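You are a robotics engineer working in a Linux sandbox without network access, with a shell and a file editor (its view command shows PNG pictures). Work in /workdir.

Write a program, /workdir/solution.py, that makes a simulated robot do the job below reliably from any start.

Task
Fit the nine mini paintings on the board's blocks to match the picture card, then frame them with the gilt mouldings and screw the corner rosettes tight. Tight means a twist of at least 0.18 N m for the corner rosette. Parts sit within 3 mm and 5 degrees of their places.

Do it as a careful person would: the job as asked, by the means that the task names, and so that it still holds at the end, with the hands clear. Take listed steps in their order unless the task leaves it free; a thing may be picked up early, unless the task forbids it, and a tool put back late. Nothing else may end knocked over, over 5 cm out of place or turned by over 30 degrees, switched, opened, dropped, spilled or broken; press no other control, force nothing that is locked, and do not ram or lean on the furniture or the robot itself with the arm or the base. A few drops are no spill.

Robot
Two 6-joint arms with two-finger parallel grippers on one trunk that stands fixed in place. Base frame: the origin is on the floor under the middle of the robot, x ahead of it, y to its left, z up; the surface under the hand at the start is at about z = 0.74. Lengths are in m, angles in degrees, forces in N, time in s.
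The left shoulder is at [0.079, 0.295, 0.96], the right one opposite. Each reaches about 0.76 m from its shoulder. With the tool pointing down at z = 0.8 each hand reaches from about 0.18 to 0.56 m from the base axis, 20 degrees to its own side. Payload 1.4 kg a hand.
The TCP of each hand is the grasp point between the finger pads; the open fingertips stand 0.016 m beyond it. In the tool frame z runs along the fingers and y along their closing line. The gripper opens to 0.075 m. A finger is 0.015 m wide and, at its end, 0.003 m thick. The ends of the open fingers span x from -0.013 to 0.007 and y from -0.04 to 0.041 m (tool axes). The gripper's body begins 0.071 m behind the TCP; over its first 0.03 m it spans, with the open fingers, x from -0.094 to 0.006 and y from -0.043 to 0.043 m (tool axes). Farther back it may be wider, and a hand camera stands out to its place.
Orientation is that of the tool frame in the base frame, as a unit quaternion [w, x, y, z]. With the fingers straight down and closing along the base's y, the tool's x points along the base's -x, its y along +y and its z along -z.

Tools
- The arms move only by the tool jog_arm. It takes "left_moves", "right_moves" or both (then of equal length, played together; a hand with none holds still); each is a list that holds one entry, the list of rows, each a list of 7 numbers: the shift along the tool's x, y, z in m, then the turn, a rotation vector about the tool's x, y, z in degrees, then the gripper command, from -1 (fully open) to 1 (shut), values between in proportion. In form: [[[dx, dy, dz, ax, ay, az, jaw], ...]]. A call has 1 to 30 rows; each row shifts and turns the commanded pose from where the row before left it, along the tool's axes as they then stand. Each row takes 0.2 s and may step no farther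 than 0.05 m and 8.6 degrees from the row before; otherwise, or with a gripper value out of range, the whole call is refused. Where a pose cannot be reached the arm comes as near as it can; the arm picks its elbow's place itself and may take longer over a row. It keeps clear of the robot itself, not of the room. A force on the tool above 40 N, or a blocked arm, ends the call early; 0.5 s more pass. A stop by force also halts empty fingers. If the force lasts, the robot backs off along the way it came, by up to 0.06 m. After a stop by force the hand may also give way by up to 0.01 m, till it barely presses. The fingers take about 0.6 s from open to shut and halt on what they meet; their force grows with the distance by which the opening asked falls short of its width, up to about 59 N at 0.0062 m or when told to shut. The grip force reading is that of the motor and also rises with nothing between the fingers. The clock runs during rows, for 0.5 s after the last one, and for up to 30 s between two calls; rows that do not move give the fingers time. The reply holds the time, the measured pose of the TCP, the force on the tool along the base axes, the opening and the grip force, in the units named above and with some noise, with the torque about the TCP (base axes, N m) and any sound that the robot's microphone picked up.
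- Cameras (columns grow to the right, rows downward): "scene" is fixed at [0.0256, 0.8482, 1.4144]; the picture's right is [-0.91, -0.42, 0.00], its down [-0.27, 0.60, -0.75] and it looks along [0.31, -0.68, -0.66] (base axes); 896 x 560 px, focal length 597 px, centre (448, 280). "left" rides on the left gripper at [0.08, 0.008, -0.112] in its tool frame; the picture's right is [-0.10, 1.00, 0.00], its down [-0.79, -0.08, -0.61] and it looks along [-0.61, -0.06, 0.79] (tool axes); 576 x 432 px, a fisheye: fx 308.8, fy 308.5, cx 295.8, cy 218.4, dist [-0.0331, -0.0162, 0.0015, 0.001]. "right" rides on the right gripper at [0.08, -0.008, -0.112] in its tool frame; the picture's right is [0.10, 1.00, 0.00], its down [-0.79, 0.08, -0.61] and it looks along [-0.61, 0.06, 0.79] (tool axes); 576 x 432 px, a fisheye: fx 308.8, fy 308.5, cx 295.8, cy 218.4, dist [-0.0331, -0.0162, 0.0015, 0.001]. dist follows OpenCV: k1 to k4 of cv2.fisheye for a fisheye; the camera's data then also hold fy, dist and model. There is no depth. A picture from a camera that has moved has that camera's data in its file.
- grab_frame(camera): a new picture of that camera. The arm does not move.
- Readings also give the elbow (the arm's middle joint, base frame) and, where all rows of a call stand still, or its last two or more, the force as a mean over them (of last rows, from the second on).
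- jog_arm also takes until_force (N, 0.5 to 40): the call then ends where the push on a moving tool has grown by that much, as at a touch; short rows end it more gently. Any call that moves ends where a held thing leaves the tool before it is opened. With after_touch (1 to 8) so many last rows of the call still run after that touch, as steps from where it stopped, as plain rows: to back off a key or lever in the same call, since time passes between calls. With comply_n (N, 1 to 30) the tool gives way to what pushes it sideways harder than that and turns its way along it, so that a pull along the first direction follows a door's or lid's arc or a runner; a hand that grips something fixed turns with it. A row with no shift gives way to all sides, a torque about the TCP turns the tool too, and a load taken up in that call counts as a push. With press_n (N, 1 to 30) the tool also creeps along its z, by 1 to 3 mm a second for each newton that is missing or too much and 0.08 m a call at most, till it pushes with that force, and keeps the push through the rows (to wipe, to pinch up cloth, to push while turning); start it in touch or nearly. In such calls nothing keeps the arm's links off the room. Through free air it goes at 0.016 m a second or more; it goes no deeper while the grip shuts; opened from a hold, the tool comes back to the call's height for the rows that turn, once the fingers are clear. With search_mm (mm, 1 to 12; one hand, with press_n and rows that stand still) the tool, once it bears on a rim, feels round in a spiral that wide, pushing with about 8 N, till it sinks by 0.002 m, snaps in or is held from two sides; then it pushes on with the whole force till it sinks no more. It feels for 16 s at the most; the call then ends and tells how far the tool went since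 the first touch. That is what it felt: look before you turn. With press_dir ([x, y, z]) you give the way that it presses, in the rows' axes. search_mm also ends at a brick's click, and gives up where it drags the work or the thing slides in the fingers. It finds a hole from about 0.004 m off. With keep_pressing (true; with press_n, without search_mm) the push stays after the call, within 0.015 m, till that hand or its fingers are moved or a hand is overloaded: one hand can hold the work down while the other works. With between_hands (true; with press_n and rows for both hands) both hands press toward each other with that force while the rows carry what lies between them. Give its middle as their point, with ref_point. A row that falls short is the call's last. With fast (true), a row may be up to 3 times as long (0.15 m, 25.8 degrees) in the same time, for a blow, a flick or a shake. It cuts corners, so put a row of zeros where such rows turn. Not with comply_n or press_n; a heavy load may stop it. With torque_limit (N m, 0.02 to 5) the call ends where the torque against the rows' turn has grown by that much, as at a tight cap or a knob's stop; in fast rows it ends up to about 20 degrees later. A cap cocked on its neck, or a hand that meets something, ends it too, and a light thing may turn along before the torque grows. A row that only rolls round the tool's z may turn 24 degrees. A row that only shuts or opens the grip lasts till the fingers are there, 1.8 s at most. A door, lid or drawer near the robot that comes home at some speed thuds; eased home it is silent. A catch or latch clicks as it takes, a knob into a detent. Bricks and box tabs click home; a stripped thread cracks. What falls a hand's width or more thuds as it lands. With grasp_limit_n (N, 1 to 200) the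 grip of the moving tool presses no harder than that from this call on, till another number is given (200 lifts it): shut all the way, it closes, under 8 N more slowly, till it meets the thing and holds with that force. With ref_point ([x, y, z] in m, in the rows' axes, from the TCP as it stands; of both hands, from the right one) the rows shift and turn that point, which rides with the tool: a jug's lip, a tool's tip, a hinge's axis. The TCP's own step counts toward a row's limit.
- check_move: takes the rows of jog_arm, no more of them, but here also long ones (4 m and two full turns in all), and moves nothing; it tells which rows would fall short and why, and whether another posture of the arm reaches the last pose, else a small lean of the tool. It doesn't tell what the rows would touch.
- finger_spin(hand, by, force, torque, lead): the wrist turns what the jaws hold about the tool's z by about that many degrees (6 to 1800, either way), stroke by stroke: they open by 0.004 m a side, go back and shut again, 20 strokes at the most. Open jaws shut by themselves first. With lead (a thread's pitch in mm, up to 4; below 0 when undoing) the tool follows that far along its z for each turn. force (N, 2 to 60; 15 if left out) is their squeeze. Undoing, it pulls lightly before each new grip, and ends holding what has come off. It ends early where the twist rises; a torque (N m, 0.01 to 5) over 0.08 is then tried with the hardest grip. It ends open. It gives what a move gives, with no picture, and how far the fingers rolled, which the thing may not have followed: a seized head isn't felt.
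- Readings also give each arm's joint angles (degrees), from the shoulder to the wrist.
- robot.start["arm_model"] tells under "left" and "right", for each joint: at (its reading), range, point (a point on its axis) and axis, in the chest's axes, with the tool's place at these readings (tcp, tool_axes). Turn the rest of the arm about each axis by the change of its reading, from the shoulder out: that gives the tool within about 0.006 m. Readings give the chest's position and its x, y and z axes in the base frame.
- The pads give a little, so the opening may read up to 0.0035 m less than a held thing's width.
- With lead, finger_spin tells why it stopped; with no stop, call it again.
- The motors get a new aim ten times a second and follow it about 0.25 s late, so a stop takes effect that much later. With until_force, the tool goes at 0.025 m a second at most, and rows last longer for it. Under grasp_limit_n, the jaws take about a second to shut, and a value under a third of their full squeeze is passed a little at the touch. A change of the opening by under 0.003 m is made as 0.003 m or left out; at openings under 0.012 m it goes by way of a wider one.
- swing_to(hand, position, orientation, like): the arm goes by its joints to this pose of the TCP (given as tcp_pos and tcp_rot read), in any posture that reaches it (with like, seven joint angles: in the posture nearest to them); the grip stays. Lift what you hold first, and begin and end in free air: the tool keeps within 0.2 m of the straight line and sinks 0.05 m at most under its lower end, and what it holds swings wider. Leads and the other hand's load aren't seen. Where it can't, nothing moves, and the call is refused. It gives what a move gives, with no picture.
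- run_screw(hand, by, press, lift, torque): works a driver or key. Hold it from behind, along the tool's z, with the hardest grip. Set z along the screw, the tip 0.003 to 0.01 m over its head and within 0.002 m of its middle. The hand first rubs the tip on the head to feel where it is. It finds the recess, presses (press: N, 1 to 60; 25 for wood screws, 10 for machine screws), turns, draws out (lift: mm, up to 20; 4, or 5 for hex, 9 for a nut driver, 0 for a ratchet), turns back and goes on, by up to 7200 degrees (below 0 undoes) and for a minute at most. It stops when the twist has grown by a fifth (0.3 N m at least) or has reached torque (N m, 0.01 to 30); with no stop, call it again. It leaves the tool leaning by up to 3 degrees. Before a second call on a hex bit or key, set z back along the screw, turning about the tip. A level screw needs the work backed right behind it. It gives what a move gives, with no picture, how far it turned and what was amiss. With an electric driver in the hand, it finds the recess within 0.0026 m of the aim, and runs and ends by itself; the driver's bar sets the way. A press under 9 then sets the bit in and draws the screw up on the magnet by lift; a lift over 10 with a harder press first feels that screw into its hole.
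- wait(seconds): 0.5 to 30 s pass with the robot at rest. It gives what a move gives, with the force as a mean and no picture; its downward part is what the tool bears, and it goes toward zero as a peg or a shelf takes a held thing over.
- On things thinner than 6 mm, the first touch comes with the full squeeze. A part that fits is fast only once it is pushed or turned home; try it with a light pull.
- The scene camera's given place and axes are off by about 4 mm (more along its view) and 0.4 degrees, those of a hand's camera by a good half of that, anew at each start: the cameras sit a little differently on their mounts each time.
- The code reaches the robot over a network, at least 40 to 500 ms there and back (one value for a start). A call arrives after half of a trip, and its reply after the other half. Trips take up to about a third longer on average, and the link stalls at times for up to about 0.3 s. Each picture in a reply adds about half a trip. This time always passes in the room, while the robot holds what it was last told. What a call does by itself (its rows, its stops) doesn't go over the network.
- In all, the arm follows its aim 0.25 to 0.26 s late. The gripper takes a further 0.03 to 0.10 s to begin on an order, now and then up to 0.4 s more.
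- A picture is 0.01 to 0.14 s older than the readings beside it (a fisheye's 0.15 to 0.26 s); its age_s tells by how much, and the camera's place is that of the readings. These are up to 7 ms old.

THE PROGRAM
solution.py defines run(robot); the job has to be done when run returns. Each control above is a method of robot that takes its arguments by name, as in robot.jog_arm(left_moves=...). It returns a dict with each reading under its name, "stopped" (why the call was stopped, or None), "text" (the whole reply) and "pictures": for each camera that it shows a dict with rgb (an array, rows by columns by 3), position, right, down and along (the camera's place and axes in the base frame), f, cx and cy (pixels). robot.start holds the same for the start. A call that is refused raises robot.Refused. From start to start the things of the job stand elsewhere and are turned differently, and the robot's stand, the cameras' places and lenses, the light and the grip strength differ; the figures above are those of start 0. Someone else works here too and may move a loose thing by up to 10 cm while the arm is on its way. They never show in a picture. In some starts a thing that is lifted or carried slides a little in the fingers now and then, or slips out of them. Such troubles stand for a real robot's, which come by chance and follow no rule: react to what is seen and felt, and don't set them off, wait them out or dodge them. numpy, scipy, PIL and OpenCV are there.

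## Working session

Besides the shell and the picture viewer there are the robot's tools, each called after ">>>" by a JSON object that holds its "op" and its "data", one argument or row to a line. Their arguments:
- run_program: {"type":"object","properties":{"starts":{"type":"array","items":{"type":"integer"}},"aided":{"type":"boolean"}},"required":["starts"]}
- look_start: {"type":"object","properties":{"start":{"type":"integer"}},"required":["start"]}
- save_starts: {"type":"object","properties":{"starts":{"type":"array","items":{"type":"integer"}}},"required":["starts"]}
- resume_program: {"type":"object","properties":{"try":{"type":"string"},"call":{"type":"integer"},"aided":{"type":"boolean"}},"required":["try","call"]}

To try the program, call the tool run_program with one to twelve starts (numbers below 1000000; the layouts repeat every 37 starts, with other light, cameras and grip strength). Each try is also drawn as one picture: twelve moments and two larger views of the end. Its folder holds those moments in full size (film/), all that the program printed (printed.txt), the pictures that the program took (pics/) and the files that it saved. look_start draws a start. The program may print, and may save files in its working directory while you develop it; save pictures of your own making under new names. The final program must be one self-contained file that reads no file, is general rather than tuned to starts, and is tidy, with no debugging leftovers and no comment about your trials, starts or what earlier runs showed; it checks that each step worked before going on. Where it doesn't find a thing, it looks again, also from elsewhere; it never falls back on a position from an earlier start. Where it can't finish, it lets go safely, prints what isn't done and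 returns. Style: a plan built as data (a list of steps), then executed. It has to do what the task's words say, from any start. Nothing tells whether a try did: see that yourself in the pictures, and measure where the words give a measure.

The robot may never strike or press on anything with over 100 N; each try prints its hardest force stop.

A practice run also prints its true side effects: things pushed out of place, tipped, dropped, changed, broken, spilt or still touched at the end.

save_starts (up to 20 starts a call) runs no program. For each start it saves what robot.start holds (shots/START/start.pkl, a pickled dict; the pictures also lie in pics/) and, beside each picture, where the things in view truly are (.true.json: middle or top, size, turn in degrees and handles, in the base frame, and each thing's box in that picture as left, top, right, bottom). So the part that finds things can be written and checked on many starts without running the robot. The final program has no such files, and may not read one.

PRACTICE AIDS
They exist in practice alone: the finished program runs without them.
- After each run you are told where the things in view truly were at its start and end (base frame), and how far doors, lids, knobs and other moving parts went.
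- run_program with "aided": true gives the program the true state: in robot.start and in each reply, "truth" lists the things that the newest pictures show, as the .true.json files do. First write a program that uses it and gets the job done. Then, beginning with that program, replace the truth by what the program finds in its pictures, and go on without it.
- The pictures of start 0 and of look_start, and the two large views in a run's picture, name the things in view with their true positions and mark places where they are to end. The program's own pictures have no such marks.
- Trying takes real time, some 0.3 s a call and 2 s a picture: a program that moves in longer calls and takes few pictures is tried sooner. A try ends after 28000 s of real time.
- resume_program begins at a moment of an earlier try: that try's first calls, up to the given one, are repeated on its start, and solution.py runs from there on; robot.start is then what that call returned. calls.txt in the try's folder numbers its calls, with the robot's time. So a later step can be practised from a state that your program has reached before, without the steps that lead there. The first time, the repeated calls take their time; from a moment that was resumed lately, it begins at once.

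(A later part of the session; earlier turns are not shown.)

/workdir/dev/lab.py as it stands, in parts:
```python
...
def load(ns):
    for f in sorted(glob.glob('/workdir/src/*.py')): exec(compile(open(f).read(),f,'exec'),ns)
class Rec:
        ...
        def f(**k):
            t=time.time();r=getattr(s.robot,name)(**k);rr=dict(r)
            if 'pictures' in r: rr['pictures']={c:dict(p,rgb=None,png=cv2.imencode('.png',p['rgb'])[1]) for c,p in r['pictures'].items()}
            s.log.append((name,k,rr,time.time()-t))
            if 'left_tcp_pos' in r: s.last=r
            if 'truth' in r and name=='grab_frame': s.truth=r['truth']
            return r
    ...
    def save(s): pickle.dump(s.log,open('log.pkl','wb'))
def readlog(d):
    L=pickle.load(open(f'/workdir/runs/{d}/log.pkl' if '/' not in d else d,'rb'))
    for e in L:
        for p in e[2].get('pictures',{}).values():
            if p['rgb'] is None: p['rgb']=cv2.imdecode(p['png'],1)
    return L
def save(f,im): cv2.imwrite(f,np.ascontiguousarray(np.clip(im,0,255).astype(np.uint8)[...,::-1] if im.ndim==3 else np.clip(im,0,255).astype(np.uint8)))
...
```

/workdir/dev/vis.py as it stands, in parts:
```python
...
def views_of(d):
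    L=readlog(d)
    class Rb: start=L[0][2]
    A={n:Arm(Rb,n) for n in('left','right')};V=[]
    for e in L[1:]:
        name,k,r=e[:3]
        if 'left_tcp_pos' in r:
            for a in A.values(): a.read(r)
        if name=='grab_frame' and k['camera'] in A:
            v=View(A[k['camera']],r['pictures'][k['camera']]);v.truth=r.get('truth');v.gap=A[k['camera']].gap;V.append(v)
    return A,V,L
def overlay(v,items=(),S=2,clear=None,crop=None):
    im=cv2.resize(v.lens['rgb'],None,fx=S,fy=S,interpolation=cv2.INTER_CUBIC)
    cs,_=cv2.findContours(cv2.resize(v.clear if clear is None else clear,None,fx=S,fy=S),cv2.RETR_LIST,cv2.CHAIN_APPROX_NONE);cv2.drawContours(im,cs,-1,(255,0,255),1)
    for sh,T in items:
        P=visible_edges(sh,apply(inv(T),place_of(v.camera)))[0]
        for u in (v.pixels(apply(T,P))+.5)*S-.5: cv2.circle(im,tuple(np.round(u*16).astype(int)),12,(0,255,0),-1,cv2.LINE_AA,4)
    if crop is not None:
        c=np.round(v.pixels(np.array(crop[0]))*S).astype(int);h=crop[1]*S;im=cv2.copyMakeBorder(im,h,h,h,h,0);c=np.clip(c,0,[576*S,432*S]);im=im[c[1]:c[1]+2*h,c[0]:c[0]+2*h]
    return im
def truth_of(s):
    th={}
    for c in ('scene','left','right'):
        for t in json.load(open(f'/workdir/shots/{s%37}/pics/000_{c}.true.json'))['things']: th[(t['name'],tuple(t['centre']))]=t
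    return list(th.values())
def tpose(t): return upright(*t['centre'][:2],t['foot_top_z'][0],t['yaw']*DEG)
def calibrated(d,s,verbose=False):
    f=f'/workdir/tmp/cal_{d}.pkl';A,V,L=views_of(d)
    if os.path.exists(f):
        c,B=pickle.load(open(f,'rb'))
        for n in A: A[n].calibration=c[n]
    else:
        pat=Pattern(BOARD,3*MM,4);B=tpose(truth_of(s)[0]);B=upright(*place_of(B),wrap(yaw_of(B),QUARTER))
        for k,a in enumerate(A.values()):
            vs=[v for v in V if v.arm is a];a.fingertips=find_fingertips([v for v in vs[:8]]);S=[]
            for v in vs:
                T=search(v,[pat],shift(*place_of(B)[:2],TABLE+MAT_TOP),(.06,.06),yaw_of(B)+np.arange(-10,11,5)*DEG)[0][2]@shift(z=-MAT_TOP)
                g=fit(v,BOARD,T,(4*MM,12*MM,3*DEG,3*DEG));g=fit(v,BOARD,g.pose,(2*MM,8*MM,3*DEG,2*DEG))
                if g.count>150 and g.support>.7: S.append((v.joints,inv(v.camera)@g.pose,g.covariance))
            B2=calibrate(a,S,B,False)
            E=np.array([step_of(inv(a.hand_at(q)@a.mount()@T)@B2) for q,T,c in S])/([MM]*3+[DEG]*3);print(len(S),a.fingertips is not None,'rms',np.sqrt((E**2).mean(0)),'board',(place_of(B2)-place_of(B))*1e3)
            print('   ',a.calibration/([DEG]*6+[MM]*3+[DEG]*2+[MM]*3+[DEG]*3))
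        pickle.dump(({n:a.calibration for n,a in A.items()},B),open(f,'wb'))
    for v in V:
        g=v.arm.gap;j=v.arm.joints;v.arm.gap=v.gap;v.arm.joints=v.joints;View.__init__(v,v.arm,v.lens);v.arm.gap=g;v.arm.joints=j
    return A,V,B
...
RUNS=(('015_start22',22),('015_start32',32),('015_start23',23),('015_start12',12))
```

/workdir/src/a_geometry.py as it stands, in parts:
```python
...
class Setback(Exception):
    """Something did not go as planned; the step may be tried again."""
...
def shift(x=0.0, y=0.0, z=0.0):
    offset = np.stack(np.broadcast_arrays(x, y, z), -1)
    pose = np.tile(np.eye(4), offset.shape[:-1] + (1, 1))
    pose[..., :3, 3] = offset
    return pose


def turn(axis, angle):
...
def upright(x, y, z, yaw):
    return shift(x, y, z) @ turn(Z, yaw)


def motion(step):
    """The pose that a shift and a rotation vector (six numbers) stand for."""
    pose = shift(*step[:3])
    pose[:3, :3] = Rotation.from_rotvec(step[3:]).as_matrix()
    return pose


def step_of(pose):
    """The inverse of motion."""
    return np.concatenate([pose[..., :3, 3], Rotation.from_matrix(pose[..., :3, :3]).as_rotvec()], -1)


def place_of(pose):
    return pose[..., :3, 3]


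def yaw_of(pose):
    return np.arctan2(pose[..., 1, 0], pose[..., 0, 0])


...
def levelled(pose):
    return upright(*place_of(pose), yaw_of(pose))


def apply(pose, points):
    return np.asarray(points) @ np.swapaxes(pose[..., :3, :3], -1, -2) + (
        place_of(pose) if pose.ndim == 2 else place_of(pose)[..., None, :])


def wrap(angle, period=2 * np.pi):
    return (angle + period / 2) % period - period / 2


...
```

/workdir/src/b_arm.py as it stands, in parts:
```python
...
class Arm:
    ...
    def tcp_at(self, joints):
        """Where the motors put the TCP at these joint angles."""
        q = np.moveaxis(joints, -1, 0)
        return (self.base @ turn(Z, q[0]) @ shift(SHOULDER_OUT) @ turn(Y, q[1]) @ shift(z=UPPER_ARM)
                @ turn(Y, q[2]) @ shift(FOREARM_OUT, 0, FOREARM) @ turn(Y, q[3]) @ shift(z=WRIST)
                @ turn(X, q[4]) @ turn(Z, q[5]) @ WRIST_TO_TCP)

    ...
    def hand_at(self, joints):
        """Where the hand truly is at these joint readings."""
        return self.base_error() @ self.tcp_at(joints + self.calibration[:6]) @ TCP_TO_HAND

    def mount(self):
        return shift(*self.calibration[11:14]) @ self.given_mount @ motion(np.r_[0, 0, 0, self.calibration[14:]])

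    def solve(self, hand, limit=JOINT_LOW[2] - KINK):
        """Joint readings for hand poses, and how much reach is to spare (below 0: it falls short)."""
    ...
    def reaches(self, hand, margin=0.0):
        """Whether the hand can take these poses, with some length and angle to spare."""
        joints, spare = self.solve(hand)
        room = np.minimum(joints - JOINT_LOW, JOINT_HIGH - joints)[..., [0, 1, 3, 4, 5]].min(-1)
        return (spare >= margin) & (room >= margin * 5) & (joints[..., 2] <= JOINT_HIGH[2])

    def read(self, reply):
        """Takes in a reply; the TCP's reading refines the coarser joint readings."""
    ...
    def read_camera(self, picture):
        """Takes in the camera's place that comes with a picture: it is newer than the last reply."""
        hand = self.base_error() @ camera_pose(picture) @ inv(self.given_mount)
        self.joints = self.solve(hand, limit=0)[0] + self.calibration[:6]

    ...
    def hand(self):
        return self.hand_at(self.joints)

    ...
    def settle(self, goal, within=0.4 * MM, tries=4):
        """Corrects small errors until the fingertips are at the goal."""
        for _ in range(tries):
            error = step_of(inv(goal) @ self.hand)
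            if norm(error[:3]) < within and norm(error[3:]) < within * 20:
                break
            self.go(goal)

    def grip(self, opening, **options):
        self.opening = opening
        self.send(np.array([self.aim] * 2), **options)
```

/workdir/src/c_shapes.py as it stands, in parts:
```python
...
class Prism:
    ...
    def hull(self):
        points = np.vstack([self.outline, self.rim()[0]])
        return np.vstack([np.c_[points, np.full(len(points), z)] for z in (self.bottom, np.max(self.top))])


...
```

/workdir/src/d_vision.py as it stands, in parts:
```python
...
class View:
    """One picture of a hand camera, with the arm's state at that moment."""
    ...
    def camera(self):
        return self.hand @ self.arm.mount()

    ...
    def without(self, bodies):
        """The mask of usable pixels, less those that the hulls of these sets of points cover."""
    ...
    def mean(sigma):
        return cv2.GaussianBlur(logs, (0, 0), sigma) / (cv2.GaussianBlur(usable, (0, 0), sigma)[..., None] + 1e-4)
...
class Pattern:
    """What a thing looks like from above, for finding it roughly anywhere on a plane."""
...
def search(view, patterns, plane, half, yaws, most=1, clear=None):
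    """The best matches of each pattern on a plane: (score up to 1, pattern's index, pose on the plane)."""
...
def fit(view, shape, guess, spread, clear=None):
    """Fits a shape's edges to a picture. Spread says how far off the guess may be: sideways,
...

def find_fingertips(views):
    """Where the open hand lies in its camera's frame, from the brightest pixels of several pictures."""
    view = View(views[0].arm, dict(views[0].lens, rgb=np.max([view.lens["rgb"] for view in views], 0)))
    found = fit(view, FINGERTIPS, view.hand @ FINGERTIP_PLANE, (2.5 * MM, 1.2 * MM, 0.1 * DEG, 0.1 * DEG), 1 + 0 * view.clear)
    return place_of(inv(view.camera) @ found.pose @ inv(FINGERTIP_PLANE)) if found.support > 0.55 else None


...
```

```bash
cd /workdir && python3 - <<'E'
s=open('src/d_vision.py').read()
s=s[:s.index('def find_fingertips')].rstrip()+'\n'
open('src/d_vision.py','w').write(s)
E
cat > src/e_calibration.py <<'E'
# ---------------------------------------------------------------------------------- calibration

def find_fingertips(views):
    """Where the open hand lies in its camera's frame, from the brightest pixels of several pictures."""
    view = View(views[0].arm, dict(views[0].lens, rgb=np.max([view.lens["rgb"] for view in views], 0)))
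    found = fit(view, FINGERTIPS, view.hand @ FINGERTIP_PLANE, (2.5 * MM, 1.2 * MM, 0.1 * DEG, 0.1 * DEG), 1 + 0 * view.clear)
    return place_of(inv(view.camera) @ found.pose @ inv(FINGERTIP_PLANE)) if found.support > 0.55 else None


def sight_bare_board(view, guess):
    """The fit of the empty board near a guess, or None."""
    found = fit(view, BOARD, guess, (5 * MM, 12 * MM, 3 * DEG, 3 * DEG))
    found = fit(view, BOARD, found.pose, (2 * MM, 8 * MM, 3 * DEG, 2 * DEG))
    return found if found.count > 150 and found.support > 0.7 else None


def search_bare_board(views):
    """The board's rough place on which most views agree, and those views with their fits."""
    pattern, sightings = Pattern(BOARD, 3 * MM, 4), []
    for view in views:
        match = search(view, [pattern], shift(0.45, 0, TABLE + MAT_TOP), (0.27, 0.3), np.arange(-45, 45, 5) * DEG)[0]
        found = sight_bare_board(view, match[2] @ shift(z=-MAT_TOP))
        if found:
            sightings.append((view, found))
    if not sightings:
        raise Setback("the board is not in sight")
    places = np.array([place_of(found.pose) for _, found in sightings])
    agree = norm(places[:, None] - places, axis=2) < 0.05
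    best = (agree @ [found.count for _, found in sightings] + 1e-3 * np.array([found.count for _, found in sightings])).argmax()
    board = upright(*places[best, :2], TABLE, wrap(yaw_of(sightings[best][1].pose), QUARTER))
    for _, found in sightings:
        found.pose = found.pose @ turn(Z, QUARTER * np.round((yaw_of(board) - yaw_of(found.pose)) / QUARTER))
    return board, [sighting for sighting, agrees in zip(sightings, agree[best]) if agrees]


def calibrate(arm, sightings, board, leeway=0.1):
    """Fits an arm's calibration to sightings of the board, which may lie elsewhere by some leeway.
    Returns the board's pose and how many of the sightings it bears out."""
    joints = np.array([view.joints for view, _ in sightings])
    seen = np.array([inv(view.camera) @ found.pose for view, found in sightings])
    scatter = np.diag([0.7 * MM] * 3 + [0.15 * DEG] * 3) ** 2
    weights = inv(np.linalg.cholesky([found.covariance + scatter for _, found in sightings]))

    def pose_of(values):
        return board @ upright(values[0], values[1], 0, values[2])

    def misses(values):
        arm.calibration = values[3:] * CALIBRATION_SPREAD
        return step_of(inv(arm.hand_at(joints) @ arm.mount() @ seen) @ pose_of(values))

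    def errors(values):
        return np.concatenate([(weights @ misses(values)[..., None]).ravel(), values[:3] / leeway, values[3:],
                               [] if arm.fingertips is None else apply(arm.mount(), arm.fingertips) / (0.1 * MM)])

    start = np.r_[0, 0, 0, arm.calibration / CALIBRATION_SPREAD]
    values = least_squares(errors, start, loss="soft_l1", f_scale=2, x_scale="jac", ftol=1e-4, max_nfev=40).x
    return pose_of(values), int((norm(misses(values)[:, :3], axis=1) < 5 * MM).sum())


def recalibrate(arm, views, board, leeway=0.1):
    """Sights the board in all views where the present calibration expects it, and calibrates anew."""
    sightings = [(view, sight_bare_board(view, board)) for view in views]
    sightings = [(view, found) for view, found in sightings if found]
    return calibrate(arm, sightings, board, leeway) if sightings else (board, 0)


def views_of_board(arm, board, count):
    """Hand poses that show the board from postures as different as can be."""
    heading, tilt, height = np.array(list(product(range(-180, 180, 15), (-10, 5, 20, 35), (0.09, 0.14, 0.22)))).T
    hands = upright(*place_of(board), heading * DEG) @ turn(Y, -tilt * DEG) @ shift(0.02, 0, height)
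    hands = hands[arm.reaches(hands, 0.01) & (place_of(hands @ arm.mount())[:, 0] > 0.17) & (place_of(hands)[:, 0] < 0.52)]
    postures = arm.solve(hands)[0] * (1, 1, 0.6, 1, 2, 0.5)
    chosen = [postures[:, 5].argmax()]
    while len(chosen) < count:
        chosen.append(norm(postures[:, None] - postures[chosen], axis=2).min(1).argmax())
    return hands[sorted(chosen, key=lambda index: postures[index, 5])]
E
python3 - <<'E'
s=open('/workdir/dev/vis.py').read()
s=s.replace("v=View(A[k['camera']],r['pictures'][k['camera']])","A[k['camera']].read_camera(r['pictures'][k['camera']]);v=View(A[k['camera']],r['pictures'][k['camera']])")
i=s.index("        pat=Pattern(BOARD");j=s.index("        pickle.dump(({n:a")
s=s[:i]+'''        Bs=[]
        for a in A.values():
            t0=time.time();vs=[v for v in V if v.arm is a][:15];a.fingertips=find_fingertips(vs[:8])
            B,S=search_bare_board(vs[:8]);B,n=calibrate(a,S,B);n1=(len(S),n)
            for _ in range(2): B,n=recalibrate(a,vs,B);n1+=(n,)
            Bs.append(B);print(n1,a.fingertips is not None,(place_of(B)-place_of(tpose(truth_of(s)[0])))*1e3,yaw_of(B)/DEG,round(time.time()-t0,1))
        B=Bs[0]@motion(step_of(inv(Bs[0])@Bs[1])/2)
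        for a in A.values():
            vs=[v for v in V if v.arm is a][:15];B0=Bs.pop(0);S=[(v,sight_bare_board(v,B0)) for v in vs];S=[x for x in S if x[1]]
            T=[inv(v.camera)@f.pose for v,f in S];B2,n=calibrate(a,S,B,.0005)
            E=np.array([step_of(inv(v.camera@t)@B2) for (v,f),t in zip(S,T)])/([MM]*3+[DEG]*3);print(len(S),n,'rms',np.sqrt((E**2).mean(0)),'board',(place_of(B2)-place_of(B))*1e3)
            print('   ',a.calibration/([DEG]*6+[MM]*3+[DEG]*2+[MM]*3+[DEG]*3))
'''+s[j:]
open('/workdir/dev/vis.py','w').write(s)
E
rm tmp/cal_015*; cd dev; python3 -c "
from vis import *
for d,s in RUNS: calibrated(d,s)
"
```

```text
(4, 4, 12, 12) True [-11.12 -14.85   0.  ] -1.445771185389042 12.9
(2, 2, 11, 11) True [-11.67  -3.76   0.  ] -0.8825589069755696 12.6
12 12 rms [1.13 0.96 0.97 0.14 0.18 0.11] board [ 0.01 -0.02  0.  ]
    [ 0.27  0.31  0.7   0.59  4.68 -0.8  -1.36  3.69  0.91  0.35 -0.67  1.21 -1.07  2.45 -0.16  0.29 -0.16]
12 11 rms [1.   1.73 1.33 0.23 0.17 0.1 ] board [0.01 0.02 0.  ]
    [-0.26  0.27  0.39  3.81  1.22  0.57 -1.59 -3.71 -0.46 -0.19 -0.43 -0.68  4.09 -0.83 -0.07 -0.32  0.16]
(6, 6, 13, 13) True [ 3.04 -9.43  0.  ] -2.4060947879225645 12.5
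(6, 6, 13, 13) True [-3.83  4.61  0.  ] -1.618830574076868 12.4
13 13 rms [0.99 0.93 0.93 0.1  0.09 0.1 ] board [ 0.04 -0.02  0.  ]
    [ 0.31  1.31 -0.38 -0.86  2.38 -2.12 -5.57  3.59  2.88  0.49 -0.97  0.2  -0.31 -2.39 -0.12  0.3   0.07]
13 13 rms [0.65 0.88 0.99 0.11 0.09 0.08] board [-0.01  0.02  0.  ]
    [-0.38 -0.06  0.77  0.   -0.49  2.95  1.44 -3.57  1.67 -0.4  -0.27  0.55  2.2   1.09  0.1   0.21 -0.06]
(6, 6, 12, 12) True [-12.83   0.44   0.  ] -23.413104252537817 12.2
(6, 6, 13, 13) True [-14.11   6.81   0.  ] -22.739859663854038 12.3
13 12 rms [2.89 1.64 2.36 0.23 0.36 0.11] board [ 0.02 -0.01  0.  ]
    [ 0.3   0.61  0.6   2.74 -0.5  -0.72 -2.45  0.8   1.02  0.29 -0.63 -2.5   0.28  1.81  0.2   0.17 -0.47]
13 13 rms [0.96 0.81 0.8  0.12 0.09 0.09] board [0.01 0.01 0.  ]
    [-0.35  0.88 -0.1   2.78 -2.46 -1.1  -1.01 -0.8   0.02 -0.56 -0.73  1.79  1.86  0.24  0.09 -0.13  0.25]
(6, 6, 13, 13) True [3.34 6.58 0.  ] -1.4327303646280334 12.4
(5, 5, 12, 12) True [ 3.82 -2.95  0.  ] -2.359338936137762 12.2
13 13 rms [1.14 0.95 0.85 0.15 0.12 0.13] board [-0.02  0.01  0.  ]
    [-0.43  0.46  0.36 -0.29 -2.    2.08  2.8  -1.58  3.35  0.17 -0.42 -1.77 -1.2   2.43  0.38  0.29 -0.14]
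12 12 rms [0.63 0.88 0.54 0.14 0.09 0.07] board [-0.01 -0.01  0.  ]
    [ 0.57  0.76  0.36 -0.74  1.77  4.02  1.9   1.57  2.95 -0.25 -0.89 -2.36 -0.77  3.04 -0.04 -0.27  0.17]
```

```bash
cd /workdir && cat > dev/exp.py <<'E'
"""harness for skill experiments (aided)"""
import sys; sys.path.insert(0,'/workdir/dev')
from lab import *
load(globals())
def H(x,y,z,h,t): return upright(x,y,z,h*DEG)@turn(Y,-t*DEG)
def tpose(t): return upright(*t['centre'][:2],t['foot_top_z'][0],t['yaw']*DEG)
def fmt(T): return np.round(step_of(T)/([MM]*3+[DEG]*3),1)
class Lab:
    def __init__(s,robot):
        s.R=Rec(robot);s.arms={n:Arm(s.R,n) for n in('left','right')};s.truth=robot.start['truth'];s.placed=[];s.n=0
    def look(s,a):
        p=s.R.grab_frame(camera=a.name)['pictures'][a.name];a.read_camera(p);return View(a,p)
    def park(s,a): a.go(shift(z=max(0,.86-a.hand[2,3]))@a.hand,H(.2,.47*a.side,.98,45*a.side,0))
    def calib(s,a):
        vs=[]
        for x,y,z,h,t in [(.44,.32,.98,90,0),(.42,.40,.98,0,25),(.30,.40,.98,0,0),(.44,.28,.98,-90,0),(.40,.10,.98,0,20),(.36,.10,1.0,0,45)]:
            a.go(H(x,y*a.side,z,h*a.side,t),rest=2);vs.append(s.look(a))
        a.fingertips=find_fingertips(vs);B,S=search_bare_board(vs);B,n=calibrate(a,S,B)
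        for G in views_of_board(a,B,7): a.go(G,rest=2);vs.append(s.look(a))
        for _ in range(2): B,n=recalibrate(a,vs,B)
        s.board=B;print('cal',n,a.fingertips is not None);s.off=B@inv(upright(*s.truth[0]['centre'][:2],TABLE,wrap(s.truth[0]['yaw']*DEG,QUARTER)))
    def dump(s,f=None):
        d={n:{k:v for k,v in a.__dict__.items() if k!='robot'} for n,a in s.arms.items()};n=len(s.R.log)-1+s.n
        pickle.dump((d,{k:v for k,v in s.__dict__.items() if k not in('R','arms')},n),open(f or f'ck_{n}.pkl','wb'));print('ck',n)
    def restore(s,f):
        d,o,n=pickle.load(open(f,'rb'));s.__dict__.update(o);s.n=n
        for k,a in s.arms.items(): a.__dict__.update(d[k])
    def pick(s,a,shape,T,G,width,depth=.0025):
        G=shift(z=depth)@G;a.opening=min(.075,width+.014)
        a.go(shift(z=max(0,.82-a.hand[2,3]))@a.hand,shift(z=.07)@T@G,shift(z=.05)@T@G,rest=2)
        v=s.look(a);f=fit(v,shape,T,(5*MM,2*MM,.3*DEG,2*DEG if shape is not ROSETTE else 1e-4));f=fit(v,shape,f.pose,(2*MM,1.5*MM,.3*DEG,1*DEG if shape is not ROSETTE else 1e-4));T=levelled(f.pose)
        a.go(shift(z=.016)@T@G,stride=.02);a.go(T@G,stride=.004,rest=2);a.settle(T@G,1*MM,2)
        a.grip(0);e=inv(T@G)@a.hand;a.load=inv(a.hand)@T;a.load[1,3]=0
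        print('pick',f.count,round(f.support,2),'z',round((T[2,3]-TABLE)*1e3,1),'err',fmt(e),'gap',a.gap)
        a.go(shift(z=.03)@a.hand,stride=.015)
    def both(s,a,shape,lean=3):
        v=s.look(a);hide=[apply(s.board@T,sh[0].hull()) for sh,T in s.placed]
        f=fit(v,shape,a.hand@a.load,(1.5*MM,1.5*MM,lean*DEG,2*DEG if shape is not ROSETTE else 1e-4));
        c=v.without(hide+[apply(f.pose,shape[0].hull())]);g=fit(v,BOARD,s.board,(3*MM,3*MM,.5*DEG,1*DEG),c)
        s.v,s.f,s.g=v,f,g;s.board=g.pose;a.load=inv(a.hand)@f.pose
        return inv(g.pose)@f.pose
E
cat > solution.py <<'E'
import sys; sys.path.insert(0,'/workdir/dev')
from exp import *
def run(robot):
    L=Lab(robot)
    try:
        a=L.arms['right'];L.park(L.arms['left']);L.calib(a)
        t=min([t for t in L.truth if 'rosette' in t['name']],key=lambda t:np.hypot(t['centre'][0]-.35,t['centre'][1]+.35))
        T=L.off@tpose(t);T=upright(*place_of(T),0)
        L.pick(a,ROSETTE,T,turn(Y,-10*DEG),.032)
        S=shift(-STUD_OUT,-STUD_OUT,STUD_TOP)
        def goal(dx,dy,dz,yaw=0): return L.board@S@upright(dx,dy,dz,yaw+30*DEG)@inv(a.load)
        a.go(shift(z=.05)@a.hand,goal(0,0,.04),goal(0,0,.015),rest=2)
        print('hover',fmt(inv(S)@L.both(a,ROSETTE)),L.f.count,L.g.count,'load',fmt(a.load))
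        L.dump()
        a.go(goal(0,0,.004),stride=.005);a.settle(goal(0,0,.004),.7*MM,3)
        print('near',fmt(inv(L.board@S)@a.hand@a.load),fmt(inv(S)@L.both(a,ROSETTE)))
        for dz in(-.002,-.005,-.008):
            a.go(goal(0,0,dz),stride=.002,free=False,rest=2);print(dz,fmt(inv(L.board@S)@a.hand@a.load),fmt(inv(S)@L.both(a,ROSETTE)),a.force)
        a.go(goal(0,0,-.005,-90*DEG),free=False,rest=2);print('turned',fmt(inv(L.board@S)@a.hand@a.load),fmt(inv(S)@L.both(a,ROSETTE)),a.force,a.torque)
        a.go(goal(0,0,.004,-90*DEG),stride=.002,free=False,rest=2);print('lift',fmt(inv(L.board@S)@a.hand@a.load),fmt(inv(S)@L.both(a,ROSETTE)),a.force)
    finally:
        L.R.save()
E
```

```text
(no output)
```

>>> {"op": "run_program", "data": {
  "starts": [22,1,26,29],
  "aided": true
}}

```text
start 22: the program ran to its end; ended at 73 s after 51 calls; force stops 0; side effects: nine rose0 is still touched; picture: runs/016_start22/film.png
truly, at the start (base frame, m): mounting board middle [0.43, 0.09, 0.757], turned -90.0 degrees; mini painting middle [0.619, 0.227, 0.746], turned -66.0 degrees; mini painting middle [0.41, 0.275, 0.746], turned 88.0 degrees; mini painting middle [0.28, 0.368, 0.746], turned 3.0 degrees; mini painting middle [0.423, 0.57, 0.746], turned -148.0 degrees; mini painting middle [0.423, 0.451, 0.746], turned -44.0 degrees; mini painting middle [0.397, 0.353, 0.746], turned 4.0 degrees; mini painting middle [0.599, 0.552, 0.746], turned 165.0 degrees; mini painting middle [0.641, 0.112, 0.746], turned 38.0 degrees; mini painting middle [0.587, 0.429, 0.746], turned -105.0 degrees; gilt moulding middle [0.505, -0.084, 0.747], turned 177.0 degrees; gilt moulding middle [0.361, -0.146, 0.747], turned -179.0 degrees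; gilt moulding middle [0.484, -0.209, 0.747], turned 176.0 degrees; gilt moulding middle [0.43, -0.258, 0.747], turned 0.0 degrees; corner rosette middle [0.472, -0.325, 0.746], turned 152.0 degrees; corner rosette middle [0.523, -0.459, 0.746], turned -33.0 degrees
truly, at the end (base frame, m): mounting board middle [0.43, 0.09, 0.758], turned -90.0 degrees; mini painting middle [0.619, 0.227, 0.746], turned -66.0 degrees; mini painting middle [0.41, 0.275, 0.746], turned 88.0 degrees; mini painting middle [0.28, 0.368, 0.746], turned 3.0 degrees; mini painting middle [0.423, 0.57, 0.746], turned -148.0 degrees; mini painting middle [0.423, 0.451, 0.746], turned -44.0 degrees; mini painting middle [0.397, 0.353, 0.746], turned 4.0 degrees; mini painting middle [0.599, 0.552, 0.746], turned 165.0 degrees; mini painting middle [0.641, 0.112, 0.746], turned 38.0 degrees; mini painting middle [0.587, 0.429, 0.746], turned -105.0 degrees; gilt moulding middle [0.505, -0.084, 0.747], turned 177.0 degrees; gilt moulding middle [0.361, -0.146, 0.747], turned -179.0 degrees; gilt moulding middle [0.484, -0.209, 0.747], turned 176.0 degrees; gilt moulding middle [0.43, -0.258, 0.747], turned 0.0 degrees; corner rosette middle [0.315, -0.025, 0.78], turned 92.0 degrees; corner rosette middle [0.523, -0.459, 0.746], turned -33.0 degrees
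cal 12 True
pick 64 1.0 z 0.1 err [-0.3 -0.5  0.2  0.1 -0.   0.3] gap 0.0307
hover [-1.9  0.6 15.   0.1  0.6 30.2] 29 167 load [ 0.9  0.2 -2.5  0.2 10.6 -0.3]
ck 37
near [ 0.3  0.1  3.8 -0.  -0.3 30.1] [ 0.7 -1.   2.5 -0.2 -0.5 29.9]
-0.002 [ 1.   1.1 -1.1  0.3 -0.1 29.9] [ 0.6  1.   0.2  0.4 -0.6 30. ] [-1.  -0.7  0.4]
-0.005 [ 1.   1.2 -2.   0.2 -0.2 30. ] [ 0.8  0.4 -2.5 -0.2 -0.2 30.1] [-1.1 -2.   1.3]
-0.008 [ 1.6  0.9 -2.5  0.1 -0.2 29.9] [ 0.8  0.3 -2.3 -0.3 -0.3 30. ] [0.  0.5 5. ]
turned [ -1.3   0.8  -2.3  -0.3   0.  -59.6] [ -0.1  -1.2  -2.    0.1  -0.1 -59.8] [1.1 0.5 3.6] [-0.16  0.14  0.06]
lift [ -1.4  -2.1   1.6  -0.3  -0.  -60.1] [ -0.2  -1.   -1.6   0.2   0.2 -60.1] [ 0.8  0.2 -4.6]

start 1: the program ran to its end; ended at 80 s after 52 calls; force stops 0; side effects: none; picture: runs/016_start1/film.png
truly, at the start (base frame, m): mounting board middle [0.345, 0.066, 0.757], turned -89.0 degrees; mini painting middle [0.526, 0.31, 0.746], turned -119.0 degrees; mini painting middle [0.25, 0.308, 0.746], turned 29.0 degrees; mini painting middle [0.553, 0.169, 0.746], turned -113.0 degrees; mini painting middle [0.604, 0.531, 0.746], turned -139.0 degrees; mini painting middle [0.25, 0.518, 0.746], turned -93.0 degrees; mini painting middle [0.568, 0.419, 0.746], turned -44.0 degrees; mini painting middle [0.372, 0.267, 0.746], turned 171.0 degrees; mini painting middle [0.541, 0.067, 0.746], turned -176.0 degrees; mini painting middle [0.339, 0.363, 0.746], turned 34.0 degrees; gilt moulding middle [0.38, -0.09, 0.747], turned 0.0 degrees; gilt moulding middle [0.42, -0.146, 0.747], turned 176.0 degrees; gilt moulding middle [0.331, -0.231, 0.747], turned -14.0 degrees; gilt moulding middle [0.361, -0.444, 0.747], turned 169.0 degrees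; corner rosette middle [0.244, -0.364, 0.746], turned 175.0 degrees; corner rosette middle [0.216, -0.134, 0.746], turned -70.0 degrees
truly, at the end (base frame, m): mounting board middle [0.345, 0.066, 0.757], turned -89.0 degrees; mini painting middle [0.526, 0.31, 0.746], turned -119.0 degrees; mini painting middle [0.25, 0.308, 0.746], turned 29.0 degrees; mini painting middle [0.553, 0.169, 0.746], turned -113.0 degrees; mini painting middle [0.604, 0.531, 0.746], turned -139.0 degrees; mini painting middle [0.25, 0.518, 0.746], turned -93.0 degrees; mini painting middle [0.568, 0.419, 0.746], turned -44.0 degrees; mini painting middle [0.372, 0.267, 0.746], turned 171.0 degrees; mini painting middle [0.541, 0.067, 0.746], turned -176.0 degrees; mini painting middle [0.339, 0.363, 0.746], turned 34.0 degrees; gilt moulding middle [0.38, -0.09, 0.747], turned 0.0 degrees; gilt moulding middle [0.42, -0.146, 0.747], turned 176.0 degrees; gilt moulding middle [0.331, -0.231, 0.747], turned -14.0 degrees; gilt moulding middle [0.361, -0.444, 0.747], turned 169.0 degrees; corner rosette middle [0.244, -0.364, 0.746], turned 175.0 degrees; corner rosette middle [0.216, -0.134, 0.746], turned -70.0 degrees
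cal 10 True
pick 64 1.0 z -1.2 err [ 0.   1.1 14.6 -0.   0.5 -0.2] gap 0.0
hover [ 7.2  2.2 -8.5  0.6  1.4 29.6] 0 176 load [ -0.3   0.  -17.    0.    9.5   0.2]
ck 37
near [ 0.8  1.4  5.6  0.1 -0.1 30.1] [ 0.8  0.8  4.5  0.2 -0.1 30.1]
-0.002 [-3.6 -4.  -3.8 -0.3  0.3 30.1] [-3.3 -4.5 -3.8 -0.3  0.5 30.1] [0.4 0.1 0.3]
-0.005 [-2.  -2.5 -5.4 -0.2  0.2 30.1] [-2.4 -3.6 -5.8 -0.1  0.2 30.2] [-0.4 -0.8  0.5]
-0.008 [-2.  -1.9 -7.3  0.  -0.1 30.1] [-2.  -2.8 -7.4  0.4 -0.  30.2] [-0.6 -1.1  0.5]
turned [ -3.2  -1.5  -4.2  -0.3   0.3 -59.3] [ -3.1  -1.   -4.1  -0.2   0.1 -59.3] [-1.3 -0.4 -1.3] [ 0.01  0.01 -0.05]
lift [ -0.4  -0.6   3.9   0.    0.  -59.8] [ -0.6   1.    3.6   0.   -0.  -59.7] [ 0.   0.6 -0.2]

start 26: the program crashed; ended at 92 s after 49 calls; force stops 0; side effects: none; picture: runs/016_start26/film.png
truly, at the start (base frame, m): mounting board middle [0.34, 0.016, 0.757], turned -87.0 degrees; mini painting middle [0.572, 0.244, 0.746], turned -111.0 degrees; mini painting middle [0.235, 0.228, 0.746], turned 156.0 degrees; mini painting middle [0.497, 0.47, 0.746], turned 10.0 degrees; mini painting middle [0.357, 0.231, 0.746], turned 175.0 degrees; mini painting middle [0.319, 0.359, 0.746], turned -65.0 degrees; mini painting middle [0.522, 0.149, 0.746], turned -17.0 degrees; mini painting middle [0.438, 0.219, 0.746], turned 108.0 degrees; mini painting middle [0.523, -0.016, 0.746], turned -111.0 degrees; mini painting middle [0.638, 0.363, 0.746], turned 53.0 degrees; gilt moulding middle [0.387, -0.158, 0.747], turned 3.0 degrees; gilt moulding middle [0.383, -0.212, 0.747], turned -180.0 degrees; gilt moulding middle [0.41, -0.316, 0.747], turned 169.0 degrees; gilt moulding middle [0.588, -0.287, 0.747], turned 85.0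 degrees; corner rosette middle [0.222, -0.288, 0.746], turned 152.0 degrees; corner rosette middle [0.208, -0.35, 0.746], turned -160.0 degrees
truly, at the end (base frame, m): mounting board middle [0.34, 0.016, 0.757], turned -87.0 degrees; mini painting middle [0.572, 0.244, 0.746], turned -111.0 degrees; mini painting middle [0.235, 0.228, 0.746], turned 156.0 degrees; mini painting middle [0.497, 0.47, 0.746], turned 10.0 degrees; mini painting middle [0.357, 0.231, 0.746], turned 175.0 degrees; mini painting middle [0.319, 0.359, 0.746], turned -65.0 degrees; mini painting middle [0.522, 0.149, 0.746], turned -17.0 degrees; mini painting middle [0.438, 0.219, 0.746], turned 108.0 degrees; mini painting middle [0.523, -0.016, 0.746], turned -111.0 degrees; mini painting middle [0.638, 0.363, 0.746], turned 53.0 degrees; gilt moulding middle [0.387, -0.158, 0.747], turned 3.0 degrees; gilt moulding middle [0.383, -0.212, 0.747], turned -180.0 degrees; gilt moulding middle [0.41, -0.316, 0.747], turned 169.0 degrees; gilt moulding middle [0.588, -0.287, 0.747], turned 85.0 degrees; corner rosette middle [0.222, -0.288, 0.746], turned 152.0 degrees; corner rosette middle [0.208, -0.35, 0.746], turned -160.0 degrees
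cal 10 True
pick 6 0.09 z 0.0 err [22.1 94.6 62.2 -3.8 -8.2 -8.1] gap 0.0
hover [ -15.7 -148.2  -36.5    0.3   -0.3   -3. ] 0 300 load [-18.8   0.  -67.9   3.1  18.2   8.4]
ck 38
near [ -16.  -148.4  -36.6    0.3   -0.2   -3.1] [ -15.9 -147.9  -36.9    0.3   -0.3   -3.1]
-0.002 [  52.1 -169.4  -35.5   -6.1   -7.1    9.5] [  51.1 -168.1  -35.9   -6.    -7.1    9.5] [-1.3 -0.4  0.1]
Traceback (most recent call last):
  File "solution.py", line 18, in run
    a.go(goal(0,0,dz),stride=.002,free=False,rest=2);print(dz,fmt(inv(L.board@S)@a.hand@a.load),fmt(inv(S)@L.both(a,ROSETTE)),a.force)
    ~~~~^^^^^^^^^^^^^^^^^^^^^^^^^^^^^^^^^^^^^^^^^^^^
  File "/workdir/src/b_arm.py", line 152, in go
    self.follow(self.route(waypoints, stride), **options)
    ~~~~~~~~~~~^^^^^^^^^^^^^^^^^^^^^^^^^^^^^^^^^^^^^^^^^^
  File "/workdir/src/b_arm.py", line 128, in follow
    stopped = self.send(np.array(aims + aims[-1:] * rest), **options)
  File "/workdir/src/b_arm.py", line 112, in send
    reply = self.robot.jog_arm(**{self.name + "_moves": [[[*row, jaw] for row in steps.tolist()]]},
  File "/workdir/dev/lab.py", line 14, in f
    t=time.time();r=getattr(s.robot,name)(**k);rr=dict(r)
                    ~~~~~~~~~~~~~~~~~~~~~^^^^^
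Refused: row 1 steps farther than a row can; nothing moved

start 29: the program ran to its end; ended at 64 s after 50 calls; force stops 0; side effects: nine rose1 is still touched; picture: runs/016_start29/film.png
truly, at the start (base frame, m): mounting board middle [0.465, 0.132, 0.757], turned -92.0 degrees; mini painting middle [0.484, 0.557, 0.746], turned 77.0 degrees; mini painting middle [0.341, 0.319, 0.746], turned -141.0 degrees; mini painting middle [0.477, 0.358, 0.746], turned -146.0 degrees; mini painting middle [0.665, 0.345, 0.746], turned 5.0 degrees; mini painting middle [0.71, 0.446, 0.746], turned -107.0 degrees; mini painting middle [0.391, 0.482, 0.746], turned 114.0 degrees; mini painting middle [0.582, 0.355, 0.746], turned -149.0 degrees; mini painting middle [0.653, 0.09, 0.746], turned -72.0 degrees; mini painting middle [0.657, 0.193, 0.746], turned -53.0 degrees; gilt moulding middle [0.486, -0.04, 0.747], turned 2.0 degrees; gilt moulding middle [0.435, -0.1, 0.747], turned 177.0 degrees; gilt moulding middle [0.477, -0.151, 0.747], turned 180.0 degrees; gilt moulding middle [0.475, -0.198, 0.747], turned 1.0 degrees; corner rosette middle [0.305, -0.202, 0.746], turned 112.0 degrees; corner rosette middle [0.434, -0.368, 0.746], turned 20.0 degrees
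truly, at the end (base frame, m): mounting board middle [0.463, 0.133, 0.757], turned -93.0 degrees; mini painting middle [0.484, 0.557, 0.746], turned 77.0 degrees; mini painting middle [0.341, 0.319, 0.746], turned -141.0 degrees; mini painting middle [0.477, 0.358, 0.746], turned -146.0 degrees; mini painting middle [0.665, 0.345, 0.746], turned 5.0 degrees; mini painting middle [0.71, 0.446, 0.746], turned -107.0 degrees; mini painting middle [0.391, 0.482, 0.746], turned 114.0 degrees; mini painting middle [0.582, 0.355, 0.746], turned -149.0 degrees; mini painting middle [0.653, 0.09, 0.746], turned -72.0 degrees; mini painting middle [0.657, 0.193, 0.746], turned -53.0 degrees; gilt moulding middle [0.486, -0.04, 0.747], turned 2.0 degrees; gilt moulding middle [0.435, -0.1, 0.747], turned 177.0 degrees; gilt moulding middle [0.477, -0.151, 0.747], turned 180.0 degrees; gilt moulding middle [0.475, -0.198, 0.747], turned 1.0 degrees; corner rosette middle [0.305, -0.202, 0.746], turned 112.0 degrees; corner rosette middle [0.342, 0.024, 0.778], turned -51.0 degrees
cal 11 True
pick 62 0.97 z -0.5 err [-0.6 -0.8  0.3 -0.   0.2 -0.4] gap 0.0303
hover [-2.7  2.9 15.3  0.1  0.  30.1] 30 167 load [ 0.3  0.  -2.3 -0.   9.6  0.4]
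ck 37
near [ 0.1 -0.1  3.6 -0.  -0.2 30.1] [ 0.9  0.4  3.1  0.6  0.4 30. ]
-0.002 [-0.5 -0.6 -1.8 -0.3  0.2 30.1] [ 0.4  0.3 -1.  -0.3  1.1 30.4] [-0.5  0.1  0.1]
-0.005 [ 0.1 -0.  -1.9  0.1  0.3 30.2] [ 0.7  0.4 -2.5 -0.1  0.4 30.3] [ 1.  -0.8 -0.2]
-0.008 [ 0.5 -0.4 -3.3 -0.2  0.5 30. ] [ 0.7  0.5 -2.5  0.3  0.6 30.1] [ 1.  -0.9  4.8]
turned [ -1.8  -0.2  -3.2  -0.4   0.5 -59.9] [  0.3  -1.8  -2.6  -0.5   0.4 -59.3] [-1.7 -1.9 -0.4] [ 0.39 -0.4   0.  ]
lift [  0.7  -1.4  -2.4  -0.4   0.2 -59.7] [  0.4  -1.7  -2.4  -0.3   0.2 -59.7] [ 1.3  1.8 -2.8]
```

```bash
cd /workdir/dev
python3 - <<'E'
from lab import *
for d in('016_start1','016_start26'):
    L=readlog(d)
    for i,(n,k,r,t) in enumerate(L[1:],1):
        if n=='jog_arm':
            x=[l for l in r['text'].split('\n') if not l.startswith(('left_','right_','chest','clock')) and 'allow a turn' not in l]
            if x: print(d,i,x,r['right_tcp_pos'])
print(L[0][2]['arm_model']['right'])
print(L[0][2].keys())
E
```

```text
016_start1 31 ["right hand out of reach, approached as far as the arm can: row 1 (row 1: the arm would meet the robot's body; short by 0.004 m and 1.0 degrees)"] [0.2432, -0.3617, 0.7688]
016_start1 32 ["right hand out of reach, approached as far as the arm can: row 1 (row 1: the arm would meet the robot's body; short by 0.014 m and 1.0 degrees)"] [0.2432, -0.3616, 0.7688]
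016_start1 33 ["right hand out of reach, approached as far as the arm can: row 1 (row 1: the arm would meet the robot's body; short by 0.014 m and 1.0 degrees)"] [0.2432, -0.3616, 0.7688]
016_start26 28 ["right hand out of reach, approached as far as the arm can: row 9 (row 9: the arm would meet the robot's body; short by 0.016 m and 2.0 degrees)"] [0.2341, -0.2546, 0.8353]
016_start26 30 ["right hand out of reach, approached as far as the arm can: row 1 (row 1: the arm would meet the robot's body; short by 0.017 m and 2.0 degrees)"] [0.2342, -0.255, 0.8353]
016_start26 31 ["right hand out of reach, approached as far as the arm can: row 30 (row 30: the arm would meet the robot's body; short by 0.004 m and 1.0 degrees)"] [0.219, -0.2509, 0.8249]
016_start26 32 ["right hand out of reach, approached as far as the arm can: row 1 (row 1: the arm would meet the robot's body; short by 0.005 m and 1.0 degrees)"] [0.2189, -0.2509, 0.8249]
016_start26 33 ["right hand out of reach, approached as far as the arm can: row 1 (row 1: the arm would meet the robot's body; short by 0.009 m and 8.0 degrees)"] [0.2189, -0.2509, 0.8249]
016_start26 34 ["right hand out of reach, approached as far as the arm can: row 1 (row 1: the arm would meet the robot's body; short by 0.015 m and 9.0 degrees)"] [0.2169, -0.2527, 0.8246]
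016_start26 36 ["right hand out of reach, approached as far as the arm can: row 1 (row 1: the arm would meet the robot's body; short by 0.007 m and 1.0 degrees)"] [0.2164, -0.2503, 0.8247]
016_start26 37 ["right hand out of reach, approached as far as the arm can: row 1 (row 1: the arm would meet the robot's body; short by 0.022 m and 0.0 degrees)"] [0.2163, -0.2503, 0.8246]
016_start26 39 ["right hand out of reach, approached as far as the arm can: row 1 (row 1: the arm would meet the robot's body; short by 0.006 m and 2.0 degrees)"] [0.2163, -0.2503, 0.8246]
016_start26 40 ["right hand out of reach, approached as far as the arm can: row 1 (row 1: the arm would meet the robot's body; short by 0.003 m and 1.0 degrees)"] [0.2162, -0.2503, 0.8246]
016_start26 41 ["right hand out of reach, approached as far as the arm can: row 1 (row 1: the arm would meet the robot's body; short by 0.04 m and 10.0 degrees)"] [0.2162, -0.2503, 0.8246]
016_start26 42 ["right hand out of reach, approached as far as the arm can: row 1 (row 1: the arm would meet the robot's body; short by 0.042 m and 10.0 degrees)"] [0.2161, -0.2503, 0.8245]
016_start26 43 ["right hand out of reach, approached as far as the arm can: row 1 (row 1: the arm would meet the robot's body; short by 0.04 m and 10.0 degrees)"] [0.2161, -0.2503, 0.8245]
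{'at': [9.82, 4.65, 0.0, 99.38, 75.75, 89.54, 9.78], 'range': [[-148.0, 173.0], [-88.0, 118.0], [0.0, 0.0], [2.0, 175.0], [-88.0, 88.0], [2.0, 178.0], [-118.0, 118.0]], 'point': [[0.06, -0.3, -0.0409], [0.0797, -0.2966, 0.0], [0.0797, -0.2966, 0.0], [0.1008, -0.2929, 0.2631], [0.3493, -0.2499, 0.262], [0.3885, -0.2431, 0.1881], [0.3497, -0.2496, 0.1527]], 'axis': [[0.0, 0.0, 1.0], [-0.1705, 0.9854, 0.0], [0.0, 0.0, 0.0], [-0.1705, 0.9854, 0.0], [-0.1705, 0.9854, 0.0], [-0.9853, -0.1705, -0.0039], [0.0025, 0.0085, -1.0]], 'slides': [False, False, False, False, False, False, False], 'tcp': [0.306, -0.2485, 0.0216], 'tool_axes': [[-1.0, -0.0007, -0.0025], [-0.0007, 1.0, 0.0085], [0.0025, 0.0085, -1.0]]}
dict_keys(['stopped', 'text', 'clock', 'left_tcp_pos', 'left_tcp_rot', 'left_wrist_force', 'left_ft_torque', 'left_gripper_width', 'left_gripper_force', 'left_joint angles', 'left_elbow', 'right_tcp_pos', 'right_tcp_rot', 'right_wrist_force', 'right_ft_torque', 'right_gripper_width', 'right_gripper_force', 'right_joint angles', 'right_elbow', 'chest position', 'chest axes', 'truth', 'pictures', 'arm_model'])
```

View /workdir/runs/016_start1/film.png

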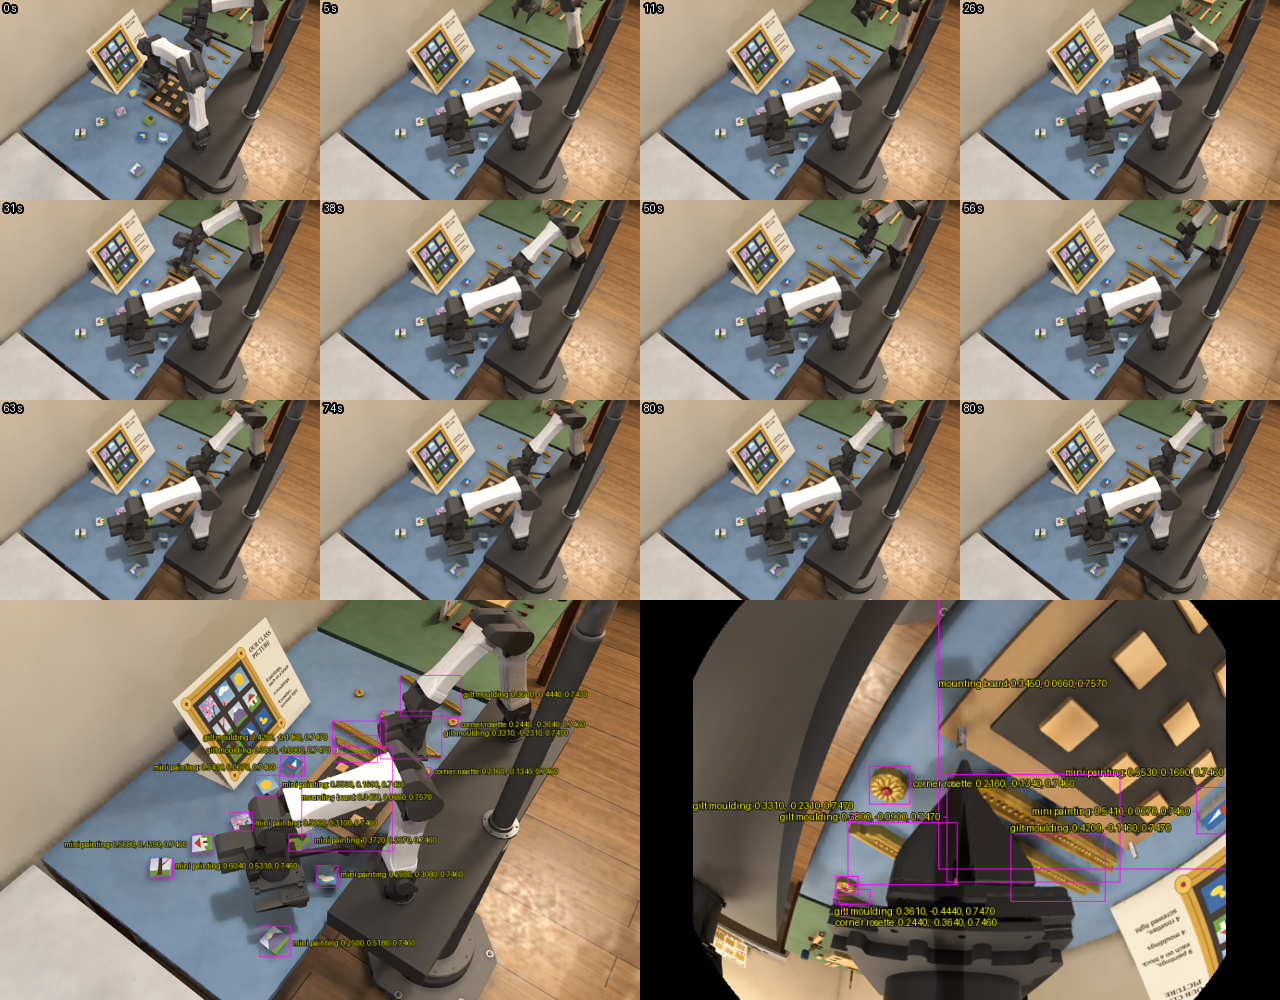

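```bash
cd /workdir && cat > solution.py <<'E'
import sys; sys.path.insert(0,'/workdir/dev')
from exp import *
import re
def run(robot):
    L=Lab(robot);out=[];rng=np.random.default_rng(1);t0=time.time()
    a=L.arms['right'];L.park(L.arms['left']);a.go(H(.36,-.3,.9,0,0))
    C=a.tcp_at(a.aim);n=0
    while time.time()-t0<420:
        y=rng.uniform(-.55,.1);z=rng.choice([.745,.77,.80,.83,.87,.92]);h=rng.uniform(-150,150);t=rng.choice([-15,0,10,20,30])
        Hs=np.array([H(x,y,z,h,t) for x in np.arange(.36,.145,-.0075)])
        ok=a.reaches(Hs,.002)
        if ok.sum()<15 or not ok[-6]: continue
        Hs=Hs[np.argmax(ok):];ok=ok[np.argmax(ok):];Hs=Hs[:np.argmin(ok)] if not ok.all() else Hs
        T=np.concatenate([C[None],Hs@inv(TCP_TO_HAND)]);st=step_of(inv(T[:-1])@T[1:])/([1]*3+[DEG]*3)
        try: r=robot.check_move(right_moves=[[[*s,-1] for s in st.tolist()]])
        except robot.Refused as e: print(e);continue
        if n<3: print(r['text'][:600])
        n+=1;out.append((Hs,r['text']));pickle.dump(out,open('cm.pkl','wb'))
    print(n)
E
```

```text
(no output)
```

>>> {"op": "run_program", "data": {
  "starts": [26],
  "aided": true
}}

```text
start 26: the program ran to its end; ended at 481 s after 1502 calls; force stops 0; side effects: none; picture: runs/017_start26/film.png
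truly, at the start (base frame, m): mounting board middle [0.34, 0.016, 0.757], turned -87.0 degrees; mini painting middle [0.572, 0.244, 0.746], turned -111.0 degrees; mini painting middle [0.235, 0.228, 0.746], turned 156.0 degrees; mini painting middle [0.497, 0.47, 0.746], turned 10.0 degrees; mini painting middle [0.357, 0.231, 0.746], turned 175.0 degrees; mini painting middle [0.319, 0.359, 0.746], turned -65.0 degrees; mini painting middle [0.522, 0.149, 0.746], turned -17.0 degrees; mini painting middle [0.438, 0.219, 0.746], turned 108.0 degrees; mini painting middle [0.523, -0.016, 0.746], turned -111.0 degrees; mini painting middle [0.638, 0.363, 0.746], turned 53.0 degrees; gilt moulding middle [0.387, -0.158, 0.747], turned 3.0 degrees; gilt moulding middle [0.383, -0.212, 0.747], turned -180.0 degrees; gilt moulding middle [0.41, -0.316, 0.747], turned 169.0 degrees; gilt moulding middle [0.588, -0.287, 0.747], turned 85.0 degrees; corner rosette middle [0.222, -0.288, 0.746], turned 152.0 degrees; corner rosette middle [0.208, -0.35, 0.746], turned -160.0 degrees
truly, at the end (base frame, m): mounting board middle [0.34, 0.016, 0.757], turned -87.0 degrees; mini painting middle [0.572, 0.244, 0.746], turned -111.0 degrees; mini painting middle [0.235, 0.228, 0.746], turned 156.0 degrees; mini painting middle [0.497, 0.47, 0.746], turned 10.0 degrees; mini painting middle [0.357, 0.231, 0.746], turned 175.0 degrees; mini painting middle [0.319, 0.359, 0.746], turned -65.0 degrees; mini painting middle [0.522, 0.149, 0.746], turned -17.0 degrees; mini painting middle [0.438, 0.219, 0.746], turned 108.0 degrees; mini painting middle [0.523, -0.016, 0.746], turned -111.0 degrees; mini painting middle [0.638, 0.363, 0.746], turned 53.0 degrees; gilt moulding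 middle [0.387, -0.158, 0.747], turned 3.0 degrees; gilt moulding middle [0.383, -0.212, 0.747], turned -180.0 degrees; gilt moulding middle [0.41, -0.316, 0.747], turned 169.0 degrees; gilt moulding middle [0.588, -0.287, 0.747], turned 85.0 degrees; corner rosette middle [0.222, -0.288, 0.746], turned 152.0 degrees; corner rosette middle [0.208, -0.35, 0.746], turned -160.0 degrees
right hand would fall short: row 24, 25, 26, 27, 28, 29 (row 24: the arm would meet the robot's body; short by 0.004 m and 0.0 degrees; no clear posture reaches the last pose from here)
right hand would fall short: row 24, 25, 26, 27, 28, 29 (row 24: the arm would meet the robot's body; short by 0.009 m and 0.0 degrees; no clear posture reaches the last pose from here)
every row is in reach
1500
```

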